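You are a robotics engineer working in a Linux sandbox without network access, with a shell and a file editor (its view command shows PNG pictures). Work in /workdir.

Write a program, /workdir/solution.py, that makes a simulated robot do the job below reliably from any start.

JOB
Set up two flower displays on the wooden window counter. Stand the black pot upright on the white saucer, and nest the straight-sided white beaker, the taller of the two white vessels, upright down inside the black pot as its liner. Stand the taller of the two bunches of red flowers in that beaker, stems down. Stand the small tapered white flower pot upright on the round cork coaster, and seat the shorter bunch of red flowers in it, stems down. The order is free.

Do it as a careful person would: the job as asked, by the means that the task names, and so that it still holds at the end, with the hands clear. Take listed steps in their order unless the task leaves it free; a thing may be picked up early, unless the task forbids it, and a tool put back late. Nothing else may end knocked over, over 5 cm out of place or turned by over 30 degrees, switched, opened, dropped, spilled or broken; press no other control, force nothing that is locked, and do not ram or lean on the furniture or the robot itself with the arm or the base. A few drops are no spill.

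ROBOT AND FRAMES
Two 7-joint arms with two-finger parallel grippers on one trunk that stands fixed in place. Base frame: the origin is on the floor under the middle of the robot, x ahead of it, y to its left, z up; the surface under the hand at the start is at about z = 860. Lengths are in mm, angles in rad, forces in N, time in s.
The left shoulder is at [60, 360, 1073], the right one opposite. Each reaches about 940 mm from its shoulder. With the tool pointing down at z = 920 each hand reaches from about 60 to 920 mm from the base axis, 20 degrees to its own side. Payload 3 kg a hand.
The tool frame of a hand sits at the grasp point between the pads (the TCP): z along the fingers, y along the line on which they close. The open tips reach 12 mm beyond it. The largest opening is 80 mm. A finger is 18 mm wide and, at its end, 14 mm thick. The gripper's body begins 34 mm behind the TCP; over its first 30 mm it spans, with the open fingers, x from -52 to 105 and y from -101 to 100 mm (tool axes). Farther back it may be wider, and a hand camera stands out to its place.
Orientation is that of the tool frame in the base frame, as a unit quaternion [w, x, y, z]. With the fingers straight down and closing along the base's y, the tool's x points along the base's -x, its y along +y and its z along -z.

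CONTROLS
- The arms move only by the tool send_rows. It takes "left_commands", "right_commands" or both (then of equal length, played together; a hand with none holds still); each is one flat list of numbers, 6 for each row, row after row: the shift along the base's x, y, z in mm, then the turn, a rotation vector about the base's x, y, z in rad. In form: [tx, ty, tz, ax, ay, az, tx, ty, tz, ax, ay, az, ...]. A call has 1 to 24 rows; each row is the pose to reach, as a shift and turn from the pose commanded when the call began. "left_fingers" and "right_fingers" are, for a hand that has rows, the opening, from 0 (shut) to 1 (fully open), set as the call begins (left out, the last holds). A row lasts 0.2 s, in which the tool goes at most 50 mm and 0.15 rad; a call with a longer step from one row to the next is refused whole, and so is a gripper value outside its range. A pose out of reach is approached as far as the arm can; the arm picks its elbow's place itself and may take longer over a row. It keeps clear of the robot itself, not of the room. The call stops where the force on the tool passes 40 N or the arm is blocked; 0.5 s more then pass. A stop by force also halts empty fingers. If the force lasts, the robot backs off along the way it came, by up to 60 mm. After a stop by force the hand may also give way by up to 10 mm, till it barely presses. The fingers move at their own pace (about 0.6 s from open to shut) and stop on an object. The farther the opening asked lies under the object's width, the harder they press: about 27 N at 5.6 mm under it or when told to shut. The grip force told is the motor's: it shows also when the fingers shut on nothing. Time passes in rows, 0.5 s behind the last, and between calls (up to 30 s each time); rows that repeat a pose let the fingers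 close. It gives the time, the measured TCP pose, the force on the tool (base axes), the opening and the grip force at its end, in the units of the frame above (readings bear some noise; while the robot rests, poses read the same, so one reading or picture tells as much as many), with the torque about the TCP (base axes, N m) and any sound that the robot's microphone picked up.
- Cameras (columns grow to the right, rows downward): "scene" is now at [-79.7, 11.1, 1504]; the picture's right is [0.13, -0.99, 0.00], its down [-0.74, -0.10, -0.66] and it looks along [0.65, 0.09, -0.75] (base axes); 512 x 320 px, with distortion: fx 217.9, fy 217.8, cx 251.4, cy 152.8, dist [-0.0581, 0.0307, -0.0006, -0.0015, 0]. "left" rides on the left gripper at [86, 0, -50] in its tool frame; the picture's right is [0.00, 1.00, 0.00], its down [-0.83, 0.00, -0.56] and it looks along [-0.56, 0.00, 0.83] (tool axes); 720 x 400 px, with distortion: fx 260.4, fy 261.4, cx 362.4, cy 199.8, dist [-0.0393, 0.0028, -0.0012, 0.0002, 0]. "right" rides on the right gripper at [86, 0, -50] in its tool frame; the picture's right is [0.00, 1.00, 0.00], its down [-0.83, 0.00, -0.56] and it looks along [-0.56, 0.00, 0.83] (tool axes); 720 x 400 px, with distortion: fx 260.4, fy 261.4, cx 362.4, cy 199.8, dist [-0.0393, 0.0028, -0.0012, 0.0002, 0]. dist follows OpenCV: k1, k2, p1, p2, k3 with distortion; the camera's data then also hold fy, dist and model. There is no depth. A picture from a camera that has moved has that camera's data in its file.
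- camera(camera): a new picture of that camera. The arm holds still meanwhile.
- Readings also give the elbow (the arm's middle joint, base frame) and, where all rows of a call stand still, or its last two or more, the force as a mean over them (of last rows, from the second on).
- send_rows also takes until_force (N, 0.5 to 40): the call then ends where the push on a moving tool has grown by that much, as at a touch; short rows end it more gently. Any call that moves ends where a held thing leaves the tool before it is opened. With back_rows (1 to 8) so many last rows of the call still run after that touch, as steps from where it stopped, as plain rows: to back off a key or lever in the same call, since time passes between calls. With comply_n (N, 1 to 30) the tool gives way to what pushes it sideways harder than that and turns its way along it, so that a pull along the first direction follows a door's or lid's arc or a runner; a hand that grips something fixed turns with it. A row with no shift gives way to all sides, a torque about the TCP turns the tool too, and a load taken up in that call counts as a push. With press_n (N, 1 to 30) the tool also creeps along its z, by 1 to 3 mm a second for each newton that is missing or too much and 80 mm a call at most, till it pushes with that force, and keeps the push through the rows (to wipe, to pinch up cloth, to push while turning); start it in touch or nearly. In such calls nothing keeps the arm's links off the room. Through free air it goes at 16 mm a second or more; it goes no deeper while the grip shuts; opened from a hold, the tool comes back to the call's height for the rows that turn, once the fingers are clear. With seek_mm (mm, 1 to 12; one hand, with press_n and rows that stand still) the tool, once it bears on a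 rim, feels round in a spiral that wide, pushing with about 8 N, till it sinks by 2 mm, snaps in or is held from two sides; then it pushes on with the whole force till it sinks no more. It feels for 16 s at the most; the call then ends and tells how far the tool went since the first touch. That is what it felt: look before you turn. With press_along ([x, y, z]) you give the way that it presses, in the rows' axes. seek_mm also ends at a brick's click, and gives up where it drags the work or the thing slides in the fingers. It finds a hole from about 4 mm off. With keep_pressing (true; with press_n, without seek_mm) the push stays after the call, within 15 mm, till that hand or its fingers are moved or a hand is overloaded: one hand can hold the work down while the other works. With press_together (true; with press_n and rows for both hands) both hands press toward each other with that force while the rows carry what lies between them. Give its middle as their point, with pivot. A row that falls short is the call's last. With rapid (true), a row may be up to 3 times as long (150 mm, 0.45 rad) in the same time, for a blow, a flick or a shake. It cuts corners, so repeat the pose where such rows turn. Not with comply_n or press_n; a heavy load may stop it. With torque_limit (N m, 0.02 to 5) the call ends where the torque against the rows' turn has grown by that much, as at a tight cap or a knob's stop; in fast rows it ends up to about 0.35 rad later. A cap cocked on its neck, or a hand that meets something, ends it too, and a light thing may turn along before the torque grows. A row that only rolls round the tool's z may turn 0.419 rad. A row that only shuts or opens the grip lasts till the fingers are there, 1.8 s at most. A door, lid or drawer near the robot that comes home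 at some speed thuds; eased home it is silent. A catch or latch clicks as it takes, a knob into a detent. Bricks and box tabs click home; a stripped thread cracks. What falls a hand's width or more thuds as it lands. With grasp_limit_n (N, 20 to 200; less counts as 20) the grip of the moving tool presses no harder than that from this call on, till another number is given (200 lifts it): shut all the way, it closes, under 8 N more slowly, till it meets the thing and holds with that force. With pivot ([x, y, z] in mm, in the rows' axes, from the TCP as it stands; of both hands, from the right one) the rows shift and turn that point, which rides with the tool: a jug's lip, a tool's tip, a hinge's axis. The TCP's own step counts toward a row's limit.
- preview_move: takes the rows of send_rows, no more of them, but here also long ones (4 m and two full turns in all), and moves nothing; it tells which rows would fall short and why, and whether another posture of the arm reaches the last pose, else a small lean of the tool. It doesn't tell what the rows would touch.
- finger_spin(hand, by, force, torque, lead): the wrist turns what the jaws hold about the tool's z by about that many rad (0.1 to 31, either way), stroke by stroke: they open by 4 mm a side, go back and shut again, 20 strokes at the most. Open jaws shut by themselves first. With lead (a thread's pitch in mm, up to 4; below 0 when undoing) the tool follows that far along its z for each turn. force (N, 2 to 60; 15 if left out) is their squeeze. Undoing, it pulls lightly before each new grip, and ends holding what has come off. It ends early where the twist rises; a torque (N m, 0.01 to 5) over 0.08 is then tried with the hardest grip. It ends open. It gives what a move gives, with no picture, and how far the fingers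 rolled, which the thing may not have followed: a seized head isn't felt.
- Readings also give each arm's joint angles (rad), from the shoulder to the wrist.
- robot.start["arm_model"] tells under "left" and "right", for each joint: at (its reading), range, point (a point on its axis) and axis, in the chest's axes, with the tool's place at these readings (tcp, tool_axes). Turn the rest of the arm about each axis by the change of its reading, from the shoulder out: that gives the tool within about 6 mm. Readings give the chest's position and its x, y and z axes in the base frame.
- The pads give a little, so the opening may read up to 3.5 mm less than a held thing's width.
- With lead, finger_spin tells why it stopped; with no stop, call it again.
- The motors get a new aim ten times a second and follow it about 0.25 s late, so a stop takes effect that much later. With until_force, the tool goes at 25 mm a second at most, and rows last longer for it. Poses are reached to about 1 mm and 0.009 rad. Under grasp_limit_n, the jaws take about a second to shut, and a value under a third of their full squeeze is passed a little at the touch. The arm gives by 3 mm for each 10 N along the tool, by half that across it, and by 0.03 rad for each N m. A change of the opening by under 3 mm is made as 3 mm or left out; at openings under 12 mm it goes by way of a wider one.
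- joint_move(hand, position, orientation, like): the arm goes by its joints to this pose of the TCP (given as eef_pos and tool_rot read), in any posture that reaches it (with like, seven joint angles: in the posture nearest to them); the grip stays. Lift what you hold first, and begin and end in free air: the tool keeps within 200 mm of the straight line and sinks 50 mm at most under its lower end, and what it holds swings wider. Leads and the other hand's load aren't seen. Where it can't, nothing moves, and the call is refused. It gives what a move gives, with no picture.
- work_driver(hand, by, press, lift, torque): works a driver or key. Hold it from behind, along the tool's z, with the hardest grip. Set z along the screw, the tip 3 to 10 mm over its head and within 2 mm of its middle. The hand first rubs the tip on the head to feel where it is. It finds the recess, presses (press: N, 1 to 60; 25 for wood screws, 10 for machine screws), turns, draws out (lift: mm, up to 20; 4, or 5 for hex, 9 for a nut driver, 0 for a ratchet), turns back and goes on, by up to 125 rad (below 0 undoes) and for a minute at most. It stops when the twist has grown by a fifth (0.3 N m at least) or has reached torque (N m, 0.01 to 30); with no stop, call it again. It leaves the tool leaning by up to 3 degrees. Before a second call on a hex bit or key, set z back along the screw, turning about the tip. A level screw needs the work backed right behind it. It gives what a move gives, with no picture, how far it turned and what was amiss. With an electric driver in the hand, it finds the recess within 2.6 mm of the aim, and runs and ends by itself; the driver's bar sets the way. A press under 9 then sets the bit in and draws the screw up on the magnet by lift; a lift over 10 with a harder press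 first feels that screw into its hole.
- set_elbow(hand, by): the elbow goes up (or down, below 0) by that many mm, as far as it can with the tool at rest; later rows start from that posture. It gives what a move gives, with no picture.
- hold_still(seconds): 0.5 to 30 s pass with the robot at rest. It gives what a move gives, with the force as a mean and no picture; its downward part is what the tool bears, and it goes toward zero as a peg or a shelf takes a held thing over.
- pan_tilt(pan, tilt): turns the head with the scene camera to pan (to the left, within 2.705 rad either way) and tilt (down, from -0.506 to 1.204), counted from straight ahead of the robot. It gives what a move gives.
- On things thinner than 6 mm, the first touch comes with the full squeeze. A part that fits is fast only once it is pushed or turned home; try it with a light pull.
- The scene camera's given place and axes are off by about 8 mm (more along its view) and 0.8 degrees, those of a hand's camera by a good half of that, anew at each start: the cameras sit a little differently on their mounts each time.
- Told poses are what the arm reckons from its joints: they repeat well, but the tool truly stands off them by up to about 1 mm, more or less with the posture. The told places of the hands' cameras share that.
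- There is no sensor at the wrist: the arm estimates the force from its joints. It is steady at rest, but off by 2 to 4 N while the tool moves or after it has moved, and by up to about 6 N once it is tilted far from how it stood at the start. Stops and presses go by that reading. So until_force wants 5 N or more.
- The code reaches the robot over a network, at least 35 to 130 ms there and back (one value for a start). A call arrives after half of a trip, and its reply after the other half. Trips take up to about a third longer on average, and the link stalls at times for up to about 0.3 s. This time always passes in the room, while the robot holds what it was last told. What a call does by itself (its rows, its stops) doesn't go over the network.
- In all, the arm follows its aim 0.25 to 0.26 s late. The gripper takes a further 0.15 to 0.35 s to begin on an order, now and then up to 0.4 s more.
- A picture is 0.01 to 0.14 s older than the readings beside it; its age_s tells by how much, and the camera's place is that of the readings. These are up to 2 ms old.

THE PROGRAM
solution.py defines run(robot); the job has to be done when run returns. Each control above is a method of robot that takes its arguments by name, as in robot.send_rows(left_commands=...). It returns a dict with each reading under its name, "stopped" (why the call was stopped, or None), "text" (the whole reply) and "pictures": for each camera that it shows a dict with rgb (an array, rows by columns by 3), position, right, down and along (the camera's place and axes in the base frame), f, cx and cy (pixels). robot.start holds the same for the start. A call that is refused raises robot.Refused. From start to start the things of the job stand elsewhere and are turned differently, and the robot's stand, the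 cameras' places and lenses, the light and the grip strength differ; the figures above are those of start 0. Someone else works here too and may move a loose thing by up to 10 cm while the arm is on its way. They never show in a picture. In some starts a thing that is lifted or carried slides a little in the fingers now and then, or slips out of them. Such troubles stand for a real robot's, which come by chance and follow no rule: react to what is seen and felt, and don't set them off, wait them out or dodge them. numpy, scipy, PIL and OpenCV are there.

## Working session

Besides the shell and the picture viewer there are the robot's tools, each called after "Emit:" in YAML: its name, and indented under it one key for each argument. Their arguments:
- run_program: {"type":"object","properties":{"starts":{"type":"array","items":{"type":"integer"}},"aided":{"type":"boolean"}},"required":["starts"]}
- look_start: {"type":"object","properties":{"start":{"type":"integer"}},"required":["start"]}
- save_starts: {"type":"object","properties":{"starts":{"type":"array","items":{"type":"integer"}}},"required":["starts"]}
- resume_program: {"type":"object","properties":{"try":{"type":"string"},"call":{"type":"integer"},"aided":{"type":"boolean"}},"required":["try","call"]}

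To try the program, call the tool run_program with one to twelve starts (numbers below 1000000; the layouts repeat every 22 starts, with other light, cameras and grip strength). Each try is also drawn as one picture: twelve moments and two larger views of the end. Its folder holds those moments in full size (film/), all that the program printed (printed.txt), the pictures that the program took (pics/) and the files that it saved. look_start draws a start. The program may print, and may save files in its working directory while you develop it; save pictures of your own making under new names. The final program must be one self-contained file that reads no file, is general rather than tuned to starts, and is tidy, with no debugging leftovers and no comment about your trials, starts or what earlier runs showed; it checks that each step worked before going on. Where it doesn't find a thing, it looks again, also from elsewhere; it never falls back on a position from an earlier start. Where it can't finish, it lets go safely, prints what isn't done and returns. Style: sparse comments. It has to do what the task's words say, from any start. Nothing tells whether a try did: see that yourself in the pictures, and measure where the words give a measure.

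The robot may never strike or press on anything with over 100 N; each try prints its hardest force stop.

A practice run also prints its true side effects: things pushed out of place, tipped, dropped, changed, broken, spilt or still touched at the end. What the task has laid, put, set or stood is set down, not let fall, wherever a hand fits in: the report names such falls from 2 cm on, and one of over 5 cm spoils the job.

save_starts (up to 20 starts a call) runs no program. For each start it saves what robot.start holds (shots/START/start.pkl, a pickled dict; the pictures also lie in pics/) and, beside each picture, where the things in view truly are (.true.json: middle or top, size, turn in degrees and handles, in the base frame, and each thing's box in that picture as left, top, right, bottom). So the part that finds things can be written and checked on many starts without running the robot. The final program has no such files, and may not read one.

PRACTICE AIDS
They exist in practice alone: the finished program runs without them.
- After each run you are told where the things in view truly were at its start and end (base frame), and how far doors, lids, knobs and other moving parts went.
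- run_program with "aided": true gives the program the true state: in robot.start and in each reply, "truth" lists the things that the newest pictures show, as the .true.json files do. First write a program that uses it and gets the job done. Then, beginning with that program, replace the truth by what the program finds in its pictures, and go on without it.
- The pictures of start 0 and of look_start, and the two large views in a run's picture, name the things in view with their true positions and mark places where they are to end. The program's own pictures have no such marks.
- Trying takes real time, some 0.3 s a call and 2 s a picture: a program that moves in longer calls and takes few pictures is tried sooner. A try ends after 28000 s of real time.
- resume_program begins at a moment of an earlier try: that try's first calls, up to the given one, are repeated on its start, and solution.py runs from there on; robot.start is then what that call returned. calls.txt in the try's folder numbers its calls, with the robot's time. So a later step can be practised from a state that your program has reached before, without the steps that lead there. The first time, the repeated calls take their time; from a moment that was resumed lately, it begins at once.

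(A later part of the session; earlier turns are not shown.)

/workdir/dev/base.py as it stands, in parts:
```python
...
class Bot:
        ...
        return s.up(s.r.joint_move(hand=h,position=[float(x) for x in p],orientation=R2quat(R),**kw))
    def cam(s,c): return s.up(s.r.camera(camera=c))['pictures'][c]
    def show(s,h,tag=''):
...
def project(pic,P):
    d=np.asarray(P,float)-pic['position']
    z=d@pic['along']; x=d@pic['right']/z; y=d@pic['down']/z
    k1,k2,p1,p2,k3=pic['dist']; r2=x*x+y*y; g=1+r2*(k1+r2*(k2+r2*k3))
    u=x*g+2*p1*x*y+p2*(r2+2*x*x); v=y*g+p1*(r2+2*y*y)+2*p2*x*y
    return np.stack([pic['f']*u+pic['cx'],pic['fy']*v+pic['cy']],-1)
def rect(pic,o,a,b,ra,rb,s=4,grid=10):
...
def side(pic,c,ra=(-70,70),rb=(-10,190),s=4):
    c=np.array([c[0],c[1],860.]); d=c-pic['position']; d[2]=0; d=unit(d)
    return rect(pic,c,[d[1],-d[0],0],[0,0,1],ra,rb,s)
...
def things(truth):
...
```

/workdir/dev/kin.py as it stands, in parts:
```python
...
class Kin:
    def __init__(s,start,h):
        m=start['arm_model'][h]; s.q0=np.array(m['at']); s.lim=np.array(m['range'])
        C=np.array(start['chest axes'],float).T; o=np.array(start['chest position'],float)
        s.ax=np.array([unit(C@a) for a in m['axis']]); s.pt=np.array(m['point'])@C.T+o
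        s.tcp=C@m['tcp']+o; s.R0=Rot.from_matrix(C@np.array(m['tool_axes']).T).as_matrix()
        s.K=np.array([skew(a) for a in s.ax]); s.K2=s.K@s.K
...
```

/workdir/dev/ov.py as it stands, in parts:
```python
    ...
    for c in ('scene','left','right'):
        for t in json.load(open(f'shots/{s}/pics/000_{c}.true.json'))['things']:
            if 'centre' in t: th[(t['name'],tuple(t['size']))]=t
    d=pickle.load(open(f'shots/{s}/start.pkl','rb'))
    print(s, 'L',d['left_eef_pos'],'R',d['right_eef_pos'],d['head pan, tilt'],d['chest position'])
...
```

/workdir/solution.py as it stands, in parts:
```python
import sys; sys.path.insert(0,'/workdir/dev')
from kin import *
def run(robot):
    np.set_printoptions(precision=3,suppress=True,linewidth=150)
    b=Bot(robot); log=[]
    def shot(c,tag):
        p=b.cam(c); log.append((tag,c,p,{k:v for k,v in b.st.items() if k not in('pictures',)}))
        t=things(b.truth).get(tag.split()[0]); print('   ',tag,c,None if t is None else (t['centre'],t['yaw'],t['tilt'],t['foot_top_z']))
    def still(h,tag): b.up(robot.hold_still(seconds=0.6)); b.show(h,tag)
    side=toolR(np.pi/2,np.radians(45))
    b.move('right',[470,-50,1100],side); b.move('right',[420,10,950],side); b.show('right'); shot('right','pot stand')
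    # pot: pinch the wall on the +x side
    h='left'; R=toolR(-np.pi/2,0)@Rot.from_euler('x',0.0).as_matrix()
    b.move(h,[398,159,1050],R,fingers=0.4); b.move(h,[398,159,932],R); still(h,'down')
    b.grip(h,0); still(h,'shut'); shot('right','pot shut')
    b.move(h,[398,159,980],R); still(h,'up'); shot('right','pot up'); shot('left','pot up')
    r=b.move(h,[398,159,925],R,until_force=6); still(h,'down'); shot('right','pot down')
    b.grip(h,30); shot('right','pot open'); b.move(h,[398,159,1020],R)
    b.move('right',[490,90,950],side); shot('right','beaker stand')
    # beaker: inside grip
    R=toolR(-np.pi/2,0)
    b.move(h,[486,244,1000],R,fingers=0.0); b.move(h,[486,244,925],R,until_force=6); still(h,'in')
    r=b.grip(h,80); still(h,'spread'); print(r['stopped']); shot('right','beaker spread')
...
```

Emit:
run_program:
  starts: [0]
  aided: true

```text
start 0: the program ran to its end; ended at 72 s after 57 calls; force stops 0; side effects: none; picture: runs/007_start0/film.png
truly, at the start (base frame, mm): flower pot middle [352.0, 159.0, 903.0], turned 95.0 degrees; saucer middle [591.0, 107.0, 870.0], turned 174.0 degrees; beaker middle [486.0, 244.0, 895.0], turned 43.0 degrees; bunch of flowers middle [771.0, -39.0, 945.0], turned -83.0 degrees; shelf cup top [486.0, 244.0, 864.0], turned 43.0 degrees; flower pot middle [565.0, -200.0, 888.0], turned -159.0 degrees; coaster middle [391.0, -186.0, 863.0], turned 170.0 degrees; bunch of flowers middle [781.0, 252.0, 910.0], turned 145.0 degrees; flowers red pot top [565.0, -200.0, 865.0], turned -159.0 degrees
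truly, at the end (base frame, mm): flower pot middle [364.0, 163.0, 903.0], turned 90.0 degrees; saucer middle [591.0, 107.0, 870.0], turned 174.0 degrees; beaker middle [488.0, 244.0, 895.0], turned 41.0 degrees; flowers yellow pot top [364.0, 163.0, 865.0], turned 90.0 degrees; bunch of flowers middle [771.0, -39.0, 945.0], turned -83.0 degrees; shelf cup top [488.0, 244.0, 864.0], turned 41.0 degrees; flower pot middle [565.0, -200.0, 888.0], turned -159.0 degrees; coaster middle [391.0, -186.0, 863.0], turned 170.0 degrees; bunch of flowers middle [781.0, 252.0, 910.0], turned 145.0 degrees; flowers red pot top [565.0, -200.0, 865.0], turned -159.0 degrees
 [860.0, 945.0])
    beaker stand right ([486.0, 244.0, 895.0], 43.0, 0, [860.0, 930.0])
in left [485.7 244.3 925.4] z [ 0. -0. -1.] F [-1.0, -1.5, 2.9] M [0.15, -0.25, 0.06] w 0.0 21.1 [0.279, -0.072, -0.016, 2.583, 0.0, 0.628, -1.307] t 29.1
spread left [485.4 243.9 925.4] z [ 0. -0. -1.] F [-0.8, -0.5, 2.4] M [0.0, -0.22, -0.02] w 19.1 0.1 [0.281, -0.072, -0.014, 2.583, 0.002, 0.627, -1.309] t 35.9
None
    beaker spread right ([486.0, 243.0, 895.0], 43.0, 0, [860.0, 930.0])
up left [486.1 244.2 964.6] z [ 0.  0. -1.] F [-1.2, -0.1, -0.3] M [0.11, -0.22, -0.04] w 19.1 0.0 [0.279, -0.155, -0.012, 2.552, -0.009, 0.745, -1.3] t 37.9
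None
    beaker up right ([486.0, 244.0, 934.0], 43.0, 0, [899.0, 969.0])
    beaker up left ([486.0, 244.0, 934.0], 43.0, 0, [899.0, 969.0])
STOP stopped in row 2 (left hand): the force on the tool changed by as much as was asked; the commanded pose now lies on the row's line, as far along as the tool got
down left [486.5 244.  925.3] z [ 0.  0. -1.] F [-0.6, 0.5, 4.1] M [-0.02, -0.21, 0.07] w 19.1 0.0 [0.278, -0.068, -0.012, 2.578, -0.003, 0.632, -1.306] t 41.8
    beaker free right ([486.0, 244.0, 895.0], 43.0, 0, [860.0, 930.0])
shut left [512.5 244.1 928.3] z [-0.  0. -1.] F [0.8, 1.3, 2.8] M [-0.07, 0.04, -0.03] w 6.2 27.0 [0.269, -0.007, -0.017, 2.492, -0.003, 0.658, -1.319] t 52.2
up left [513.4 244.1 965.3] z [ 0.  0. -1.] F [-0.5, 0.0, -0.6] M [0.0, -0.23, -0.13] w 6.2 27.8 [0.267, -0.084, -0.017, 2.468, -0.003, 0.757, -1.319] t 54.1
    beaker up right ([488.0, 245.0, 932.0], 41.0, 1, [896.0, 967.0])
    beaker up left ([488.0, 245.0, 932.0], 41.0, 1, [896.0, 967.0])
STOP stopped in row 2 (left hand): the force on the tool changed by as much as was asked; the commanded pose now lies on the row's line, as far along as the tool got
down left [512.7 243.2 928.6] z [ 0.  0. -1.] F [-1.0, 0.2, 1.5] M [-0.02, -0.23, 0.01] w 6.2 27.0 [0.267, -0.009, -0.014, 2.494, -0.002, 0.656, -1.319] t 57.9
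open left [512.7 243.2 928.6] z [ 0.  0. -1.] F [-1.1, 0.2, 2.6] M [-0.01, -0.2, 0.01] w 8.6 0.0 [0.267, -0.009, -0.014, 2.494, -0.002, 0.656, -1.319] t 60.4
    beaker free right ([488.0, 244.0, 895.0], 41.0, 0, [860.0, 930.0])
 right [ 519.4 -199.8  944.9] z [ 0.71 -0.   -0.7 ] F [-0.2, -1.6, -0.1] M [0.09, 0.1, 0.18] w 80.0 0.0 [-1.318, -0.335, 1.826, 2.801, 0.272, -0.431, 0.354] t 68.6
    small stand right ([565.0, -200.0, 888.0], -159.0, 0, [860.0, 915.0])
    saucer stand right ([591.0, 107.0, 870.0], 174.0, 0, [860.0, 880.0])
```

```bash
cd /workdir; d=runs/007_start0; cut -c1-130 $d/printed.txt | head -14; python3 - <<'E'
import sys; sys.path.insert(0,'/workdir/dev')
from kin import *
log=pickle.load(open('/workdir/runs/007_start0/log.pkl','rb'))
C={'pot':(352,159),'beaker':(486,244),'small':(565,-200),'saucer':(591,107)}
ims=[]
for tag,c,p,st in log:
    if c=='right' and tag in('pot stand','pot shut','pot up','beaker stand','beaker spread','small stand','saucer stand'):
        im=side(p,C[tag.split()[0]],(-80,80),(-20,140),3); cv2.putText(im,tag,(30,30),0,.6,(0,255,255),1); ims.append(im); print(tag,p['position'])
ims+= [ims[0]*0]*(9-len(ims))
lp=[p for tag,c,p,st in log if c=='left']
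ims[7]=cv2.resize(lp[0]['rgb'][:,160:560,::-1],(480,480)); ims[8]=cv2.resize(lp[1]['rgb'][:,160:560,::-1],(480,480))
cv2.imwrite('/workdir/dev/m.png',np.vstack([np.hstack(ims[i:i+3]) for i in (0,3,6)]))
E
```

```text
 right [419.1   9.4 950.7] z [-0.    0.71 -0.71] F [0.3, 0.4, 0.6] M [-0.04, 0.24, 0.09] w 80.0 0.0 [0.752, 0.014, -0.019, 2.484, 
    pot stand right ([352.0, 159.0, 903.0], 95.0, 0, [860.0, 945.0])
down left [397.7 158.8 932.4] z [-0.01 -0.01 -1.  ] F [-0.7, 0.6, 4.2] M [0.0, -0.23, 0.07] w 32.4 0.1 [0.387, -0.223, 0.155, 2.72
shut left [397.2 158.8 933.2] z [-0.02 -0.   -1.  ] F [-2.1, 0.5, 6.5] M [0.02, 0.32, -0.03] w 3.9 26.9 [0.389, -0.222, 0.154, 2.7
    pot shut right ([354.0, 162.0, 903.0], 90.0, 1, [860.0, 947.0])
up left [398.1 158.8 979.4] z [ 0.02 -0.   -1.  ] F [0.7, -0.5, -2.1] M [0.01, -0.13, -0.2] w 2.7 27.0 [0.391, -0.344, 0.154, 2.69
    pot up right ([358.0, 163.0, 944.0], 90.0, 8, [895.0, 993.0])
    pot up left ([358.0, 163.0, 944.0], 90.0, 8, [895.0, 993.0])
STOP stopped in row 2 (left hand): the force on the tool changed by as much as was asked; the commanded pose now lies on the row's
down left [398.8 159.6 942.3] z [ 0.01 -0.01 -1.  ] F [-0.4, -1.9, -0.3] M [0.14, -0.28, 0.03] w 2.7 26.5 [0.389, -0.251, 0.154, 2
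    pot down right ([359.0, 163.0, 907.0], 90.0, 7, [859.0, 956.0])
    pot open right ([364.0, 163.0, 903.0], 90.0, 0, [860.0, 945.0])
    beaker stand right ([486.0, 244.0, 895.0], 43.0, 0, [860.0, 930.0])
in left [485.7 244.3 925.4] z [ 0. -0. -1.] F [-1.0, -1.5, 2.9] M [0.15, -0.25, 0.06] w 0.0 21.1 [0.279, -0.072, -0.016, 2.583, 0.
pot stand [420.7 -86.8 926.1]
pot shut [421.  -87.1 926. ]
pot up [421.1 -87.  926. ]
beaker stand [491.2  -5.9 925.8]
beaker spread [491.3  -6.3 926.1]
small stand [ 424.7 -198.7  920.3]
saucer stand [ 488.3 -181.7  983.1]
```

View /workdir/dev/m.png

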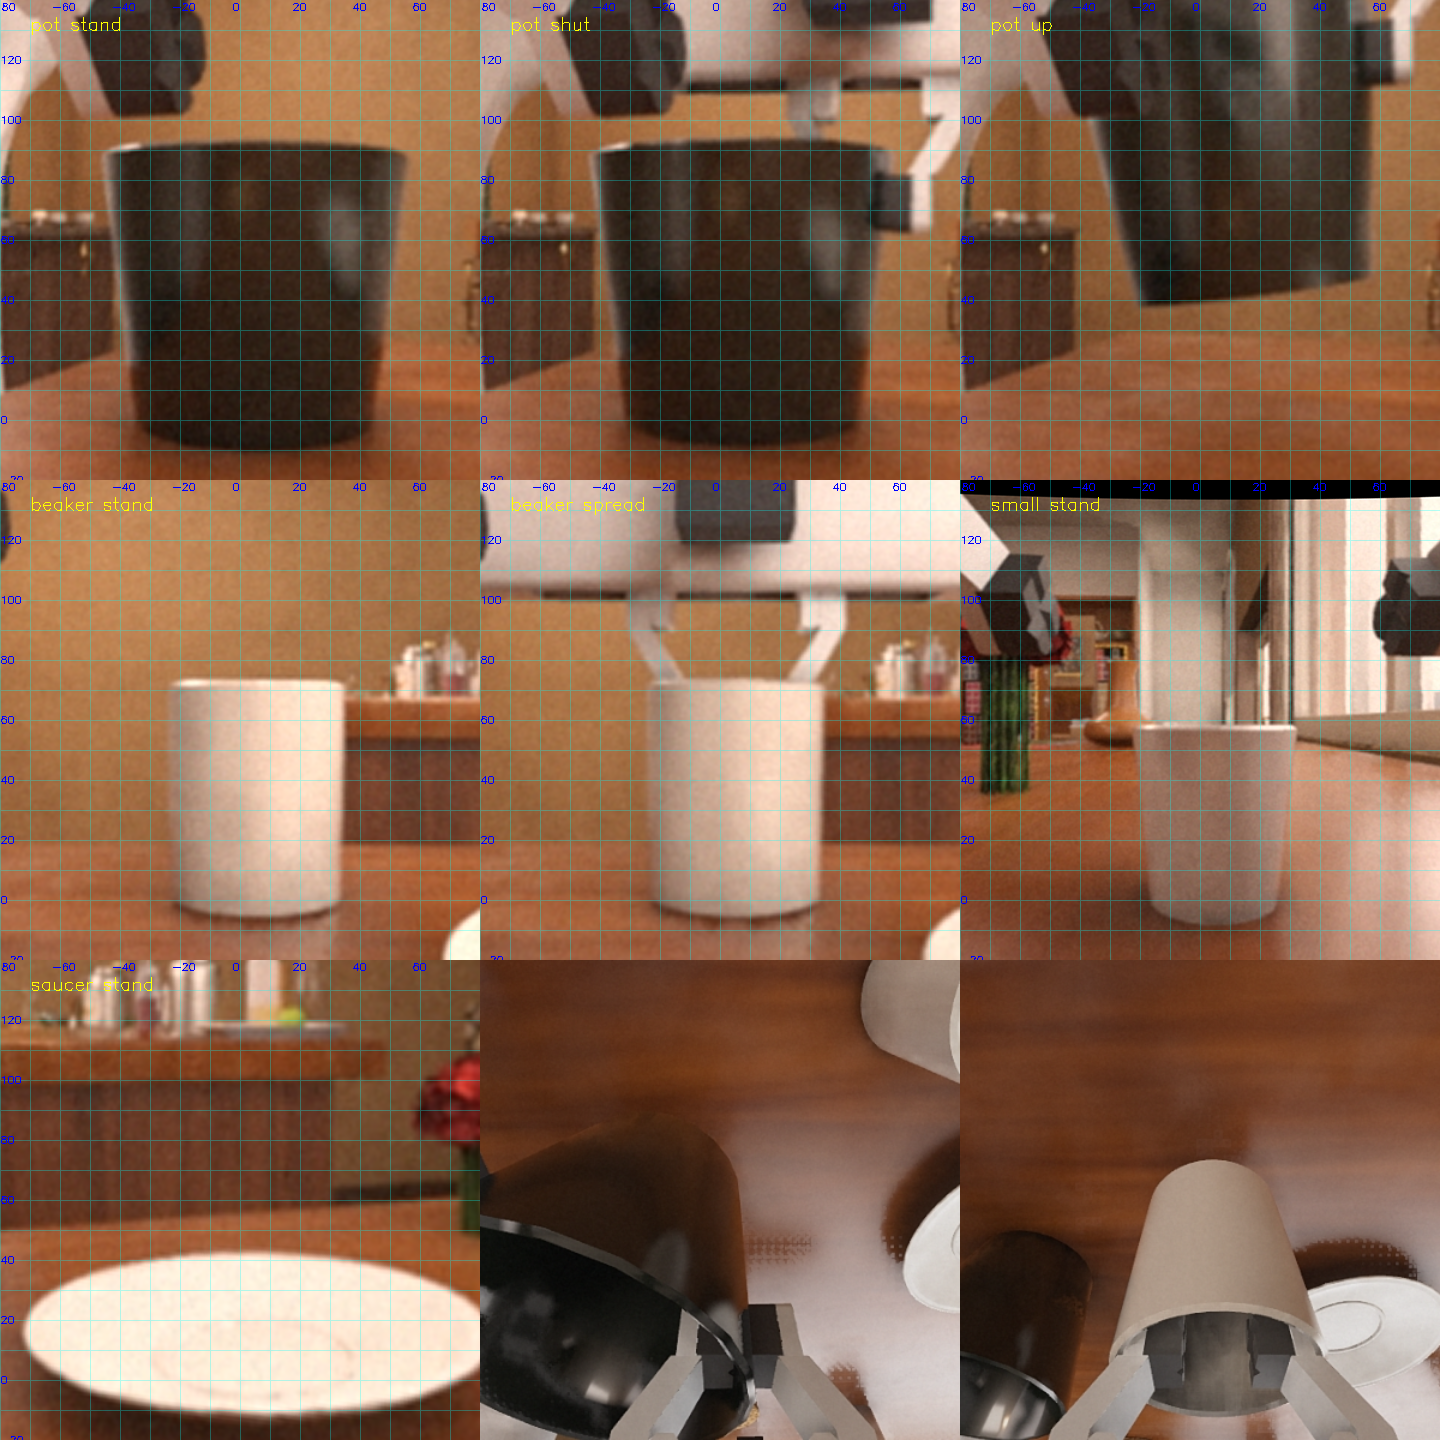

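```bash
cd /workdir; python3 - <<'E'
import sys; sys.path.insert(0,'/workdir/dev')
from kin import *
ims=[]
for s in range(22):
    best=None
    for k in (s,s+22):
        if k<40:
            p=pickle.load(open(f'shots/{k}/start.pkl','rb'))['pictures']['scene']
            if best is None or p['along'][1]<best['along'][1]: best=p
    im=rect(best,[0,0,860],[0,-1,0],[1,0,0],(-600,1000),(0,1500),s=0.16,grid=200)
    cv2.putText(im,str(s),(100,230),0,.6,(0,255,255),2); ims.append(im)
ims+=[ims[0]*0]*2
cv2.imwrite('dev/m.png',np.vstack([np.hstack(ims[i:i+6]) for i in range(0,24,6)]))
E
```

```text
(no output)
```

View /workdir/dev/m.png

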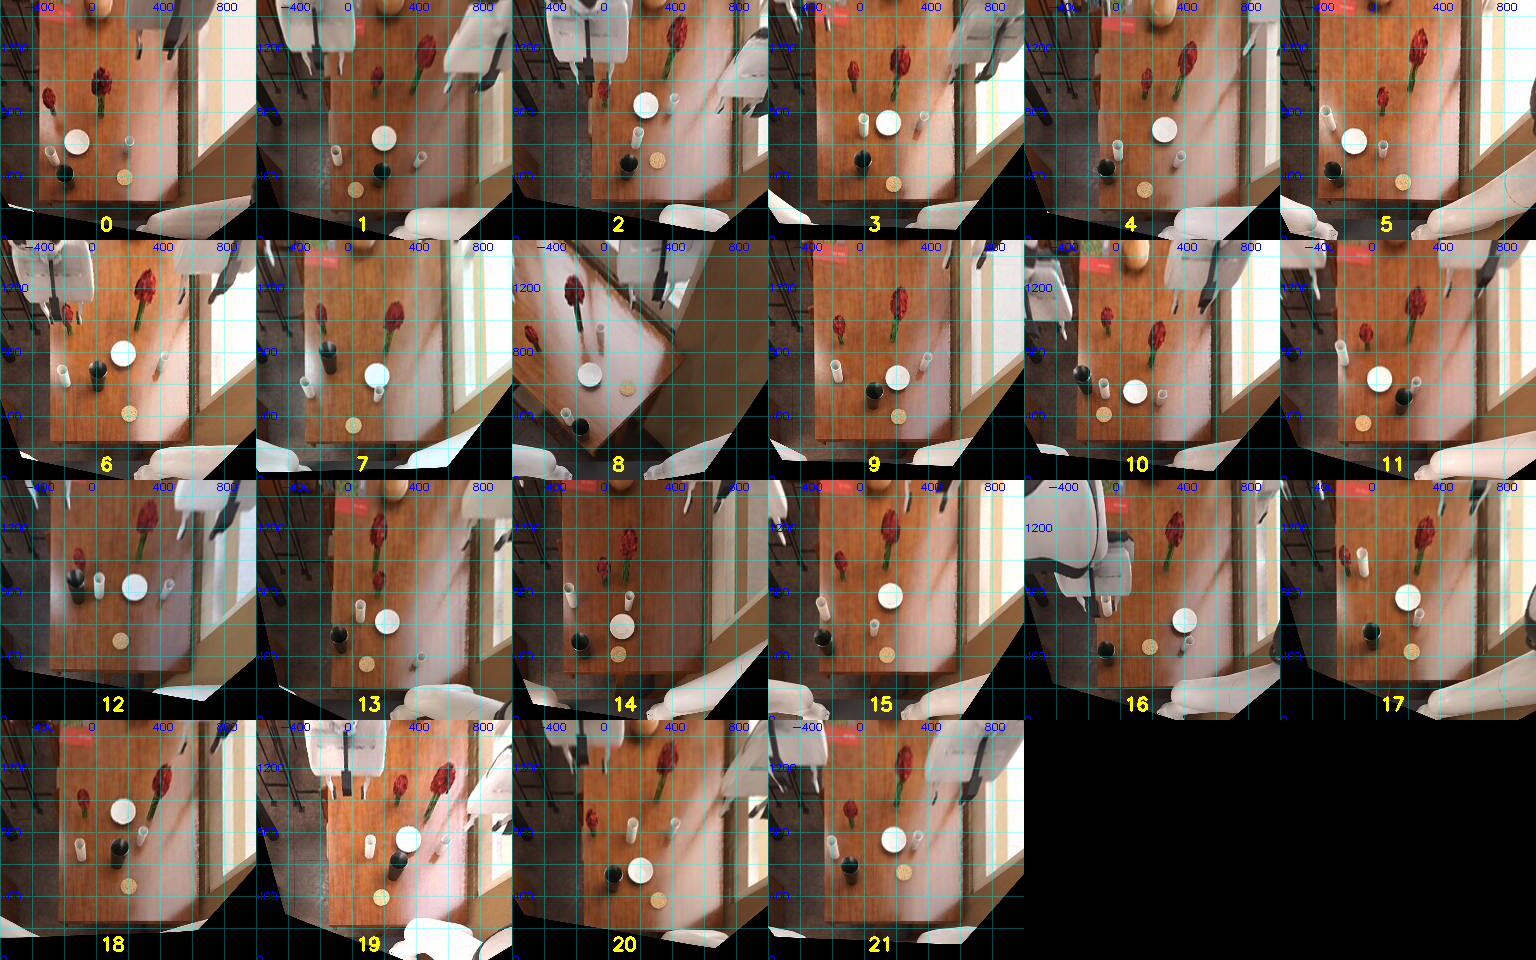

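```bash
cd /workdir; cat > dev/col.py <<'E'
import sys; sys.path.insert(0,'/workdir/dev')
from kin import *
PARTS={'pot':[('black',[(0,38),(85,49)])],'beaker':[('white',[(0,27.5),(70,29)])],'small':[('white',[(0,20.5),(55,26)])],'saucer':[('white',[(3,45),(19,74)])],'coaster':[('cork',[(0,50),(6,50)])],
'tall':[('green',[(0,18),(80,18)]),('red',[(110,42),(135,44),(158,35),(168,20)])],'short':[('green',[(0,16),(25,16)]),('red',[(48,28),(60,34),(75,34),(95,18)])]}
a=np.linspace(0,2*np.pi,24,endpoint=False); rng=np.random.default_rng(0)
S={k:[] for k in('black','white','cork','green','red','table')}
for s in range(40):
    d=pickle.load(open(f'shots/{s}/start.pkl','rb')); T={}
    for c in('scene','left','right'): T.update(things(json.load(open(f'shots/{s}/pics/000_{c}.true.json'))['things']))
    for c,p in d['pictures'].items():
        im=cv2.GaussianBlur(p['rgb'],(0,0),0.8); H,W=im.shape[:2]; M={}; allm=np.zeros((H,W),np.uint8)
        for n,t in sorted(T.items(),key=lambda kv:-np.linalg.norm(kv[1]['centre']-p['position'])):
            for col,pr in PARTS[n]:
                P=np.concatenate([np.c_[t['centre'][0]+r*np.cos(a),t['centre'][1]+r*np.sin(a),0*a+860+z] for z,r in pr])
                if ((P-p['position'])@p['along']).min()<50: continue
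                m=np.zeros((H,W),np.uint8); cv2.fillConvexPoly(m,cv2.convexHull(project(p,P).astype(np.int32)),1)
                dl=cv2.dilate(m,np.ones((9,9))); 
                for k in M: M[k][dl>0]=0
                M[(n,col)]=cv2.erode(m,np.ones((9,9)) if c!='scene' else np.ones((7,7))); allm|=cv2.dilate(m,np.ones((15,15)))
        m=np.zeros((H,W),np.uint8); P=np.array([[*t['centre'][:2],860] for t in T.values()]); P=P[(P-p['position'])@p['along']>80]
        cv2.fillConvexPoly(m,cv2.convexHull(project(p,P).astype(np.int32)),1); m[allm>0]=0; M[('t','table')]=m
        for (n,col),m in M.items():
            if c!='scene': m[275:]=0
            else: m[:60]=0
            px=im[m>0]
            if len(px): S[col].append(px[rng.integers(len(px),size=min(len(px),120))])
C={'black':(255,0,255),'white':(255,255,255),'cork':(0,255,255),'green':(0,255,0),'red':(0,0,255),'table':(255,128,0)}
A=np.zeros((700,700,3),np.uint8); B=A.copy()
for k in('table','black','white','cork','green','red'):
    px=np.log(np.concatenate(S[k])+8.); rg=px[:,0]-px[:,1]; gb=px[:,1]-px[:,2]; v=px.max(1)
    print(k,'rg',np.percentile(rg,[3,25,50,75,97]).round(2),'gb',np.percentile(gb,[3,25,50,75,97]).round(2),'max',(np.exp(np.percentile(v,[3,25,50,75,97]))-8).round())
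    f=lambda x:np.clip(x,0,699).astype(int)
    A[f(699-(gb+0.4)*400),f((rg+0.5)*350)]=C[k]; B[f(699-(v-2.2)*200),f((rg+0.5)*350)]=C[k]
for im in(A,B):
    for x in np.arange(-.5,1.5,.25): cv2.putText(im,'%.2f'%x,(int((x+.5)*350),695),0,.4,(200,200,200),1)
for y in np.arange(-.25,1.3,.25): cv2.putText(A,'%.2f'%y,(0,int(699-(y+.4)*400)),0,.4,(200,200,200),1)
for y in np.arange(2.5,5.6,.5): cv2.putText(B,'%.1f'%y,(0,int(699-(y-2.2)*200)),0,.4,(200,200,200),1)
cv2.imwrite('dev/m.png',np.hstack([A,B]))
E
python3 dev/col.py
```

```text
table rg [0.13 0.37 0.51 0.55 0.62] gb [0.04 0.23 0.44 0.53 0.66] max [ 98. 127. 143. 162. 217.]
black rg [-0.1   0.    0.06  0.28  0.5 ] gb [0.   0.1  0.16 0.28 0.46] max [ 10.  19.  33.  50. 106.]
white rg [-0.    0.03  0.08  0.13  0.25] gb [-0.01  0.03  0.06  0.1   0.18] max [ 70. 149. 188. 228. 255.]
cork rg [0.15 0.2  0.23 0.25 0.32] gb [0.25 0.31 0.33 0.36 0.42] max [137. 182. 197. 214. 240.]
green rg [-0.17 -0.07  0.01  0.1   0.38] gb [0.19 0.47 0.59 0.67 0.78] max [ 38.  52.  64.  79. 131.]
red rg [0.35 0.94 1.03 1.11 1.24] gb [0.01 0.07 0.1  0.13 0.4 ] max [ 62.  93. 112. 133. 176.]
```

View /workdir/dev/m.png

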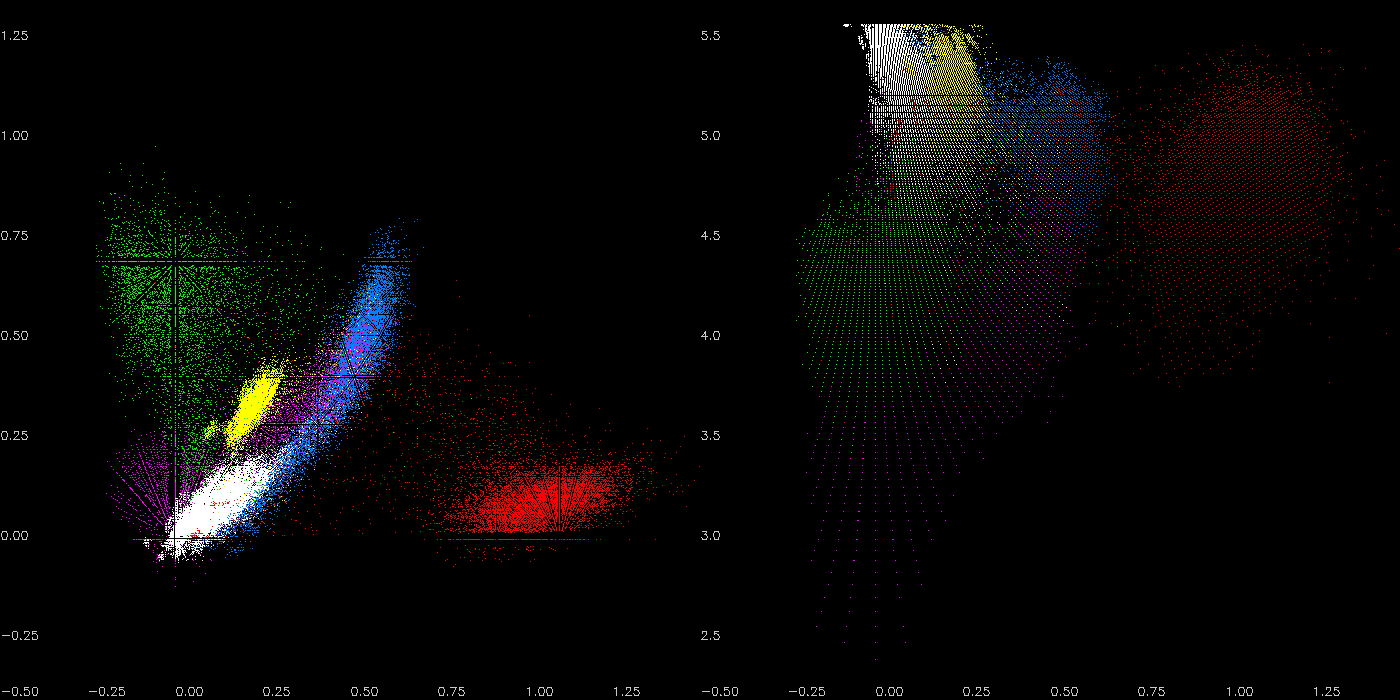

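```bash
cd /workdir; mkdir -p dev/src; cat > dev/src/a_geometry.py <<'E'
"""Set up two flower displays: black pot, beaker and tall bunch on the saucer; small pot and short bunch on the coaster.

The things are found by fitting their known shapes to the camera pictures. Each one is then carried by
a planned grasp and path, and every stage is checked by the grip readings and by new pictures.
Lengths are in mm, angles in rad.
"""
import cv2
import numpy as np
from scipy.spatial.transform import Rotation

TABLE = 860.0
X, Y, Z = np.eye(3)
TURN = 2 * np.pi


class Failed(Exception):
    """A stage didn't work; the job looks again and plans anew."""


def norm(v):
    return np.linalg.norm(v, axis=-1)


def unit(v):
    return v / np.maximum(norm(v), 1e-9)[..., None]


def spin(axis, angle):
    """Rotation matrices about coordinate axis 0, 1 or 2."""
    angle = np.asarray(angle, float)
    i, j = (axis + 1) % 3, (axis + 2) % 3
    rot = np.zeros(angle.shape + (3, 3))
    rot[..., axis, axis] = 1
    rot[..., i, i] = rot[..., j, j] = np.cos(angle)
    rot[..., j, i] = np.sin(angle)
    rot[..., i, j] = -np.sin(angle)
    return rot


def turned(rot, v):
    return (rot @ np.asarray(v, float)[..., None])[..., 0]


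def inverse(rot):
    return np.swapaxes(rot, -1, -2)


def from_rotvec(v):
    return Rotation.from_rotvec(v).as_matrix()


def to_rotvec(rot):
    return Rotation.from_matrix(rot).as_rotvec()


def level(heading):
    return np.stack([np.cos(heading), np.sin(heading), np.zeros_like(heading)], -1)


def tool_axes(along, closing):
    return np.stack([np.cross(closing, along), closing, along], -1)


# ---------------------------------------------------------------- the things

class Part:
    """A convex solid of revolution, given as (height, radius) rings and flattened along y by `squash`."""

    def __init__(self, colour, rings, squash=1.0):
        self.colour, self.squash = colour, squash
        self.rings = np.array(rings, float)
        steps = np.diff(self.rings, axis=0)
        slopes = np.r_[np.linspace(-np.pi / 2, np.pi / 2, 7), np.arctan2(-steps[:, 1], steps[:, 0])]
        self.normals = np.stack([np.sin(slopes), np.cos(slopes)])
        self.support = (self.rings @ self.normals).max(0)

    def points(self, count):
        ring = level(np.arange(count) * TURN / count) * [1, self.squash, 1]
        return np.concatenate([r * ring + z * Z for z, r in self.rings])

    def distance(self, local):
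        radius = np.hypot(local[..., 0], local[..., 1] / self.squash)
        return (np.stack([local[..., 2], radius], -1) @ self.normals - self.support).max(-1)


class Thing:
    """`pos` is the middle of its foot; `seat` is the height at which another thing stands on or in it."""

    def __init__(self, name, parts, seat=0.0, wall=None):
        self.name, self.parts, self.seat, self.wall = name, parts, seat, wall
        self.height = parts[-1].rings[-1, 0]
        self.radius = max(part.rings[:, 1].max() for part in parts)
        self.pos, self.rot = None, np.eye(3)

    @property
    def middle(self):
        return self.pos + self.rot[:, 2] * self.height / 2

    @property
    def lean(self):
        return np.arccos(np.clip(self.rot[2, 2], -1, 1))

    def points(self, count=24):
        return np.concatenate([part.points(count) for part in self.parts])

    def distance(self, points):
        gap = norm(points - self.middle) - np.hypot(self.radius, self.height / 2)
        near = gap < 60
        local = (points[near] - self.pos) @ self.rot
        gap[near] = np.min([part.distance(local) for part in self.parts], 0)
        return gap


def make_things():
    things = [
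        Thing("saucer", [Part("white", [(2, 42), (17, 74), (19, 74.5)])], seat=8),
        Thing("coaster", [Part("cork", [(0, 50), (6, 50)])], seat=6),
        Thing("black pot", [Part("black", [(0, 38), (42, 43.4), (85, 49)])], seat=5, wall=3),
        Thing("beaker", [Part("white", [(0, 27.5), (35, 28.3), (70, 29)])], seat=4, wall=4),
        Thing("small pot", [Part("white", [(0, 20.5), (27, 23.4), (55, 26.3)])], seat=6, wall=3),
        Thing("tall bunch", [Part("green", [(0, 18), (37, 18), (74, 18), (110, 18)]),
                             Part("red", [(108, 45), (124, 53), (145, 51), (160, 40), (170, 20)], 0.83)]),
        Thing("short bunch", [Part("green", [(0, 16), (24, 16), (48, 16)]),
                              Part("red", [(48, 32), (58, 41), (75, 41), (90, 31), (98, 16)], 0.82)]),
    ]
    return {thing.name: thing for thing in things}


STEPS = [("small pot", "coaster"), ("black pot", "saucer"), ("beaker", "black pot"),
         ("tall bunch", "beaker"), ("short bunch", "small pot")]


class Grip:
    """A tool pose in a thing's frame, the way out of it, and the finger openings that go with it."""

    def __init__(self, pos, along, closing, back, cost, free, width, inside=False):
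        self.pos, self.rot, self.back, self.cost = pos, tool_axes(along, closing), back, cost
        self.free, self.width, self.inside = free, width, inside


def grips(thing):
    found = []

    def add(pos, along, closing, *rest, **named):
        found.extend(Grip(pos, along, sign * closing, *rest, **named) for sign in (1, -1))

    for heading in np.arange(24) * TURN / 24:
        out, side = level(heading), level(heading + np.pi / 2)
        if thing.name == "black pot":
            # Pinch the wall, with the pads parallel to its slope.
            normal, up = out * 0.991 - Z * 0.13, Z * 0.991 + out * 0.13
            for lean in (0, 0.3, -0.3, 0.55, -0.55, 0.8, -0.8):
                pos = 47.3 * out + 85 * Z - (18 - 14 * abs(lean)) * up
                add(pos, side * np.sin(lean) - up * np.cos(lean), normal, 65 * up, 1.5 * lean ** 2, 28, (1.5, 9))
        elif thing.name == "beaker":
            # No finger fits between it and the black pot, so the fingers spread inside it.
            for lean in (0, 0.25, 0.45):
                add((64 + 4 * lean) * Z, out * np.sin(lean) - Z * np.cos(lean), side, 65 * Z,
                    4 * lean ** 2, 6, (11, 25), inside=True)
        elif thing.name == "small pot":
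            for lean in (0, 0.3, 0.55, 0.8):
                add(40 * Z, out * np.sin(lean) - Z * np.cos(lean), side, 75 * Z, 1.5 * lean ** 2, 80, (43, 57))
        elif thing.name == "tall bunch":
            # Its head is wider than the jaws: take it from the side, one finger under it and one on top.
            add(139 * Z - 33 * out, out, Z, -60 * out, 0, 78, (46, 66))
        elif thing.name == "short bunch":
            head = thing.parts[1].points(24) - 68 * Z
            for lean in (0, 0.25, 0.5, 0.65, 0.8, 0.92):
                along = out * np.sin(lean) - Z * np.cos(lean)
                width = np.ptp(head @ side)
                short = max(0, (head @ -along).max() - 31)
                if width < 76:
                    add(68 * Z - short * along, along, side, -70 * along,
                        2 * lean ** 2 + 0.35 * (width - 67), 80, (56, 78))
    return found


# ---------------------------------------------------------------- the arms

LINKS = np.array([[0, 0, 0], [0, 0, 0], [0, 0, 316], [82.5, 0, 0], [-82.5, 0, 384], [0, 0, 0], [-88, 0, 207]])

# Balls (x, y, z, radius) that cover the links, by the joint whose frame carries them.
ARM_BALLS = {
    0: [(0, 0, -150, 85), (0, 0, 0, 105)],
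    2: [(0, 0, -200, 70), (0, 0, -110, 65), (20, 0, -40, 65)],
    3: [(0, 45, 0, 62), (0, -45, 0, 62), (-50, 0, 60, 65)],
    4: [(0, 0, -270, 62), (0, 0, -200, 58)]
    + [(0, s * y, z, r) for s in (1, -1) for y, z, r in ((45, -145, 48), (75, -75, 48), (72, 0, 58))],
    5: [(0, 0, 0, 56), (-44, 0, 0, 50), (-88, 0, -42, 50), (-88, 0, 0, 50), (-88, 0, 40, 48)],
}
HAND_BALLS = np.array(
    [(0, 0, -130, 46)] + [(0, y, -136, 27) for y in (-74, -45, 45, 74)]
    + [(0, y, z, 21) for y in np.linspace(-82, 82, 8) for z in (-70, -97)]
    + [(x, y, -45, 11) for x in (-9, 9) for y in np.linspace(-90, 90, 13)]
    + [(-40, y, z, 14) for y in (-8, 8) for z in (-57, -75)]
    + [(92, y, -66, 21) for y in (-6, 6)] + [(40, 0, -88, 12), (62, 0, -78, 12)], float)
FINGER_BALLS = np.array([(0, 7, 4, 10), (0, 9, -5, 10), (0, 15, -15, 10), (0, 19, -27, 12)], float)


def hand_balls(pos, rot, opening=None):
    """Centres and radii of the hand at these tool poses; without an opening the fingers are left out."""
    balls = HAND_BALLS
    if opening is not None:
        finger = FINGER_BALLS + [0, opening / 2, 0, 0]
        balls = np.concatenate([balls, finger, finger * [1, -1, 1, 1]])
    return pos[..., None, :] + balls[:, :3] @ inverse(rot), balls[:, 3]


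class Arm:
    def __init__(self, start, side):
        model = start["arm_model"][side]
        self.side = side
        self.shoulder = np.add(start["chest position"], model["point"][0])
        self.sign = np.where(np.arange(7) % 2, 1, np.sign(model["axis"][0][2]))
        self.low, self.high = np.array(model["range"]).T

    def frames(self, q):
        angles = np.atleast_2d(q) * self.sign
        pos, rot = np.tile(self.shoulder, (len(angles), 1)), np.eye(3)
        frames = []
        for i in range(7):
            pos = pos + rot @ LINKS[i]
            rot = rot @ spin(1 if i % 2 else 2, angles[:, i])
            frames.append((pos, rot))
        return frames

    def tool(self, q):
        return self.frames(q)[6]

    def link_balls(self, q):
        frames = self.frames(q)
        centres = [frames[i][0][:, None] + np.array(balls)[:, :3] @ inverse(frames[i][1])
                   for i, balls in ARM_BALLS.items()]
        return np.concatenate(centres, 1), np.array([b[3] for balls in ARM_BALLS.values() for b in balls], float)

    def balls(self, q, opening):
        links, hand = self.link_balls(q), hand_balls(*self.tool(q), opening)
        return np.concatenate([links[0], hand[0]], 1), np.concatenate([links[1], hand[1]])

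    def postures(self, pos, rot):
        """All postures that reach these tool poses, sampled by the last joint: (pose index, joint angles)."""
        last = np.arange(self.low[6] + 0.15, self.high[6] - 0.15, 0.045) * self.sign[6]
        rot6 = rot[:, None] @ spin(2, -last)
        wrist = turned(inverse(rot6), pos[:, None] - self.shoulder) - LINKS[6]
        upper, fore = LINKS[2] + LINKS[3], LINKS[4]
        bend = (norm(wrist) ** 2 - upper @ upper - fore @ fore) / (2 * norm(upper) * norm(fore))
        index, k = np.nonzero(np.abs(bend) < 0.988)
        t4 = np.arccos(bend[index, k]) + np.arctan2(upper[0], upper[2]) - np.arctan2(fore[0], fore[2])
        v4, v6 = turned(spin(1, -t4), upper) + fore, wrist[index, k]
        sine = -v6[:, 1] / v4[:, 0]
        ok = np.abs(sine) < 1
        index, k, t4, v4, v6, sine = (a[ok] for a in (index, k, t4, v4, v6, sine))
        found = []
        for t5 in (np.arcsin(sine), np.pi - np.arcsin(sine)):
            t6 = np.arctan2(v4[:, 0] * np.cos(t5), v4[:, 2]) - np.arctan2(v6[:, 0], v6[:, 2])
            r = rot6[index, k] @ spin(1, -t6) @ spin(2, -t5) @ spin(1, -t4)
            for s in (1, -1):
                t1, t3 = np.arctan2(s * r[:, 1, 2], s * r[:, 0, 2]), np.arctan2(s * r[:, 2, 1], -s * r[:, 2, 0])
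                t2 = s * np.arccos(np.clip(r[:, 2, 2], -1, 1))
                found.append(np.stack([t1, t2, t3, t4, t5, t6, last[k]], 1) * self.sign)
        q = (np.concatenate(found) - self.low) % TURN + self.low
        ok = (self.slack(q).min(1) > 0.12) & (np.abs(q[:, [0, 2]]).max(1) < 1.9)
        return np.tile(index, 4)[ok], q[ok]

    def slack(self, q):
        return np.minimum(q - self.low, self.high - q)

    def strain(self, q):
        near_limit = np.maximum(0, 0.45 - self.slack(q)) ** 2
        stretched = np.maximum(0, 1.0 - q[..., 3]) ** 2
        return q ** 2 @ [0.15, 0, 0.5, 0, 0.08, 0, 0.02] + 6 * near_limit.sum(-1) + 6 * stretched

    def follow(self, q, pos, rot=None):
        """The postures along a straight tool move from q, or None where it leaves the arm's range."""
        p0, r0 = (a[0] for a in self.tool(q))
        twist = np.zeros(3) if rot is None else to_rotvec(rot @ r0.T)
        count = int(max(norm(pos - p0) / 15, norm(twist) / 0.1)) + 1
        path = [np.array(q, float)]
        for share in np.arange(1, count + 1) / count:
            q, aim, aim_rot = path[-1].copy(), p0 + share * (pos - p0), from_rotvec(share * twist) @ r0
            for _ in range(12):
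                frames = self.frames(q)
                p, r = (a[0] for a in frames[6])
                error = np.r_[(aim - p) / 300, to_rotvec(aim_rot @ r.T)]
                if norm(error) < 1e-3:
                    break
                axes = np.array([f[1][0, :, 1 if i % 2 else 2] for i, f in enumerate(frames)]) * self.sign[:, None]
                jac = np.c_[np.cross(axes, p - np.array([f[0][0] for f in frames])) / 300, axes]
                q += jac @ np.linalg.solve(jac.T @ jac + 5e-4 * np.eye(6), error)
            else:
                return None
            if self.slack(q).min() < 0.04 or np.abs(q - path[-1]).max() > 0.45:
                return None
            path.append(q)
        return np.array(path)
E
python3 - <<'E'
import sys,pickle,time; sys.path.insert(0,'/workdir/dev')
exec(open('/workdir/dev/src/a_geometry.py').read())
import base
st=pickle.load(open('/workdir/shots/12/start.pkl','rb'))
for side in('left','right'):
    a=Arm(st,side); q=np.array(st[side+'_joint angles']); p,r=a.tool(q); print(p,st[side+'_eef_pos'])
    t=time.time(); i,Q=a.postures(p,r); P,R=a.tool(Q); print(len(Q),np.abs(P-p).max(),np.abs(R-r).max(),time.time()-t, Q[np.argmin(a.strain(Q))],q)
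    print(a.follow(q,p[0]+[0,0,-100])[-1])
ims=[]
log=pickle.load(open('/workdir/runs/006_start0/log.pkl','rb'))
sh=[(pickle.load(open(f'/workdir/shots/{s}/start.pkl','rb'))) for s in (12,2)]
items=[(s['pictures']['scene'],s) for s in sh]+[(p,s) for c,p,s in log if c=='scene'][:2]
for p,s in items:
    im=cv2.resize(p['rgb'][:,:,::-1],None,fx=1.5,fy=1.5)
    for side in('left','right'):
        a=Arm(st,side); C,r=a.balls(np.array(s[side+'_joint angles']),80)
        for c,rr in zip(C[0],r):
            z=(c-p['position'])@p['along']
            if z>150 and rr>40:
                u=base.project(p,c)*1.5; cv2.circle(im,(int(u[0]),int(u[1])),int(1.5*rr*p['f']/z),(0,255,0),1)
    ims.append(im)
cv2.imwrite('/workdir/dev/m.png',np.vstack([np.hstack(ims[:2]),np.hstack(ims[2:])]))
E
```

```text
[[ 657.0350849   143.64343086 1175.37644883]] [657.2, 143.7, 1174.9]
34 5.115907697472721e-13 1.3129688308799459e-15 0.0006933212280273438 [ 0.19628441  0.24129582  0.17524026  1.48888074 -0.04093516  1.41446927
  0.37226   ] [ 0.267  0.239  0.093  1.489 -0.021  1.414  0.36 ]
[ 0.2654423   0.26136043  0.09121162  1.71346304 -0.0242145   1.16733308
  0.36240563]
[[ 500.44181989 -293.53954804 1214.55079467]] [500.8, -294.4, 1214.1]
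41 6.821210263296962e-13 1.0521097881799335e-15 0.0004878044128417969 [ 1.47840775e-01 -3.62112739e-01  1.91133354e-03  2.08406466e+00
  3.34785845e-04  1.41871505e+00  1.47260000e-01] [ 0.072 -0.363  0.065  2.084  0.023  1.419  0.127]
[ 0.07365156 -0.34264776  0.06947469  2.32108013  0.02504627  1.16161343
  0.12683282]
```

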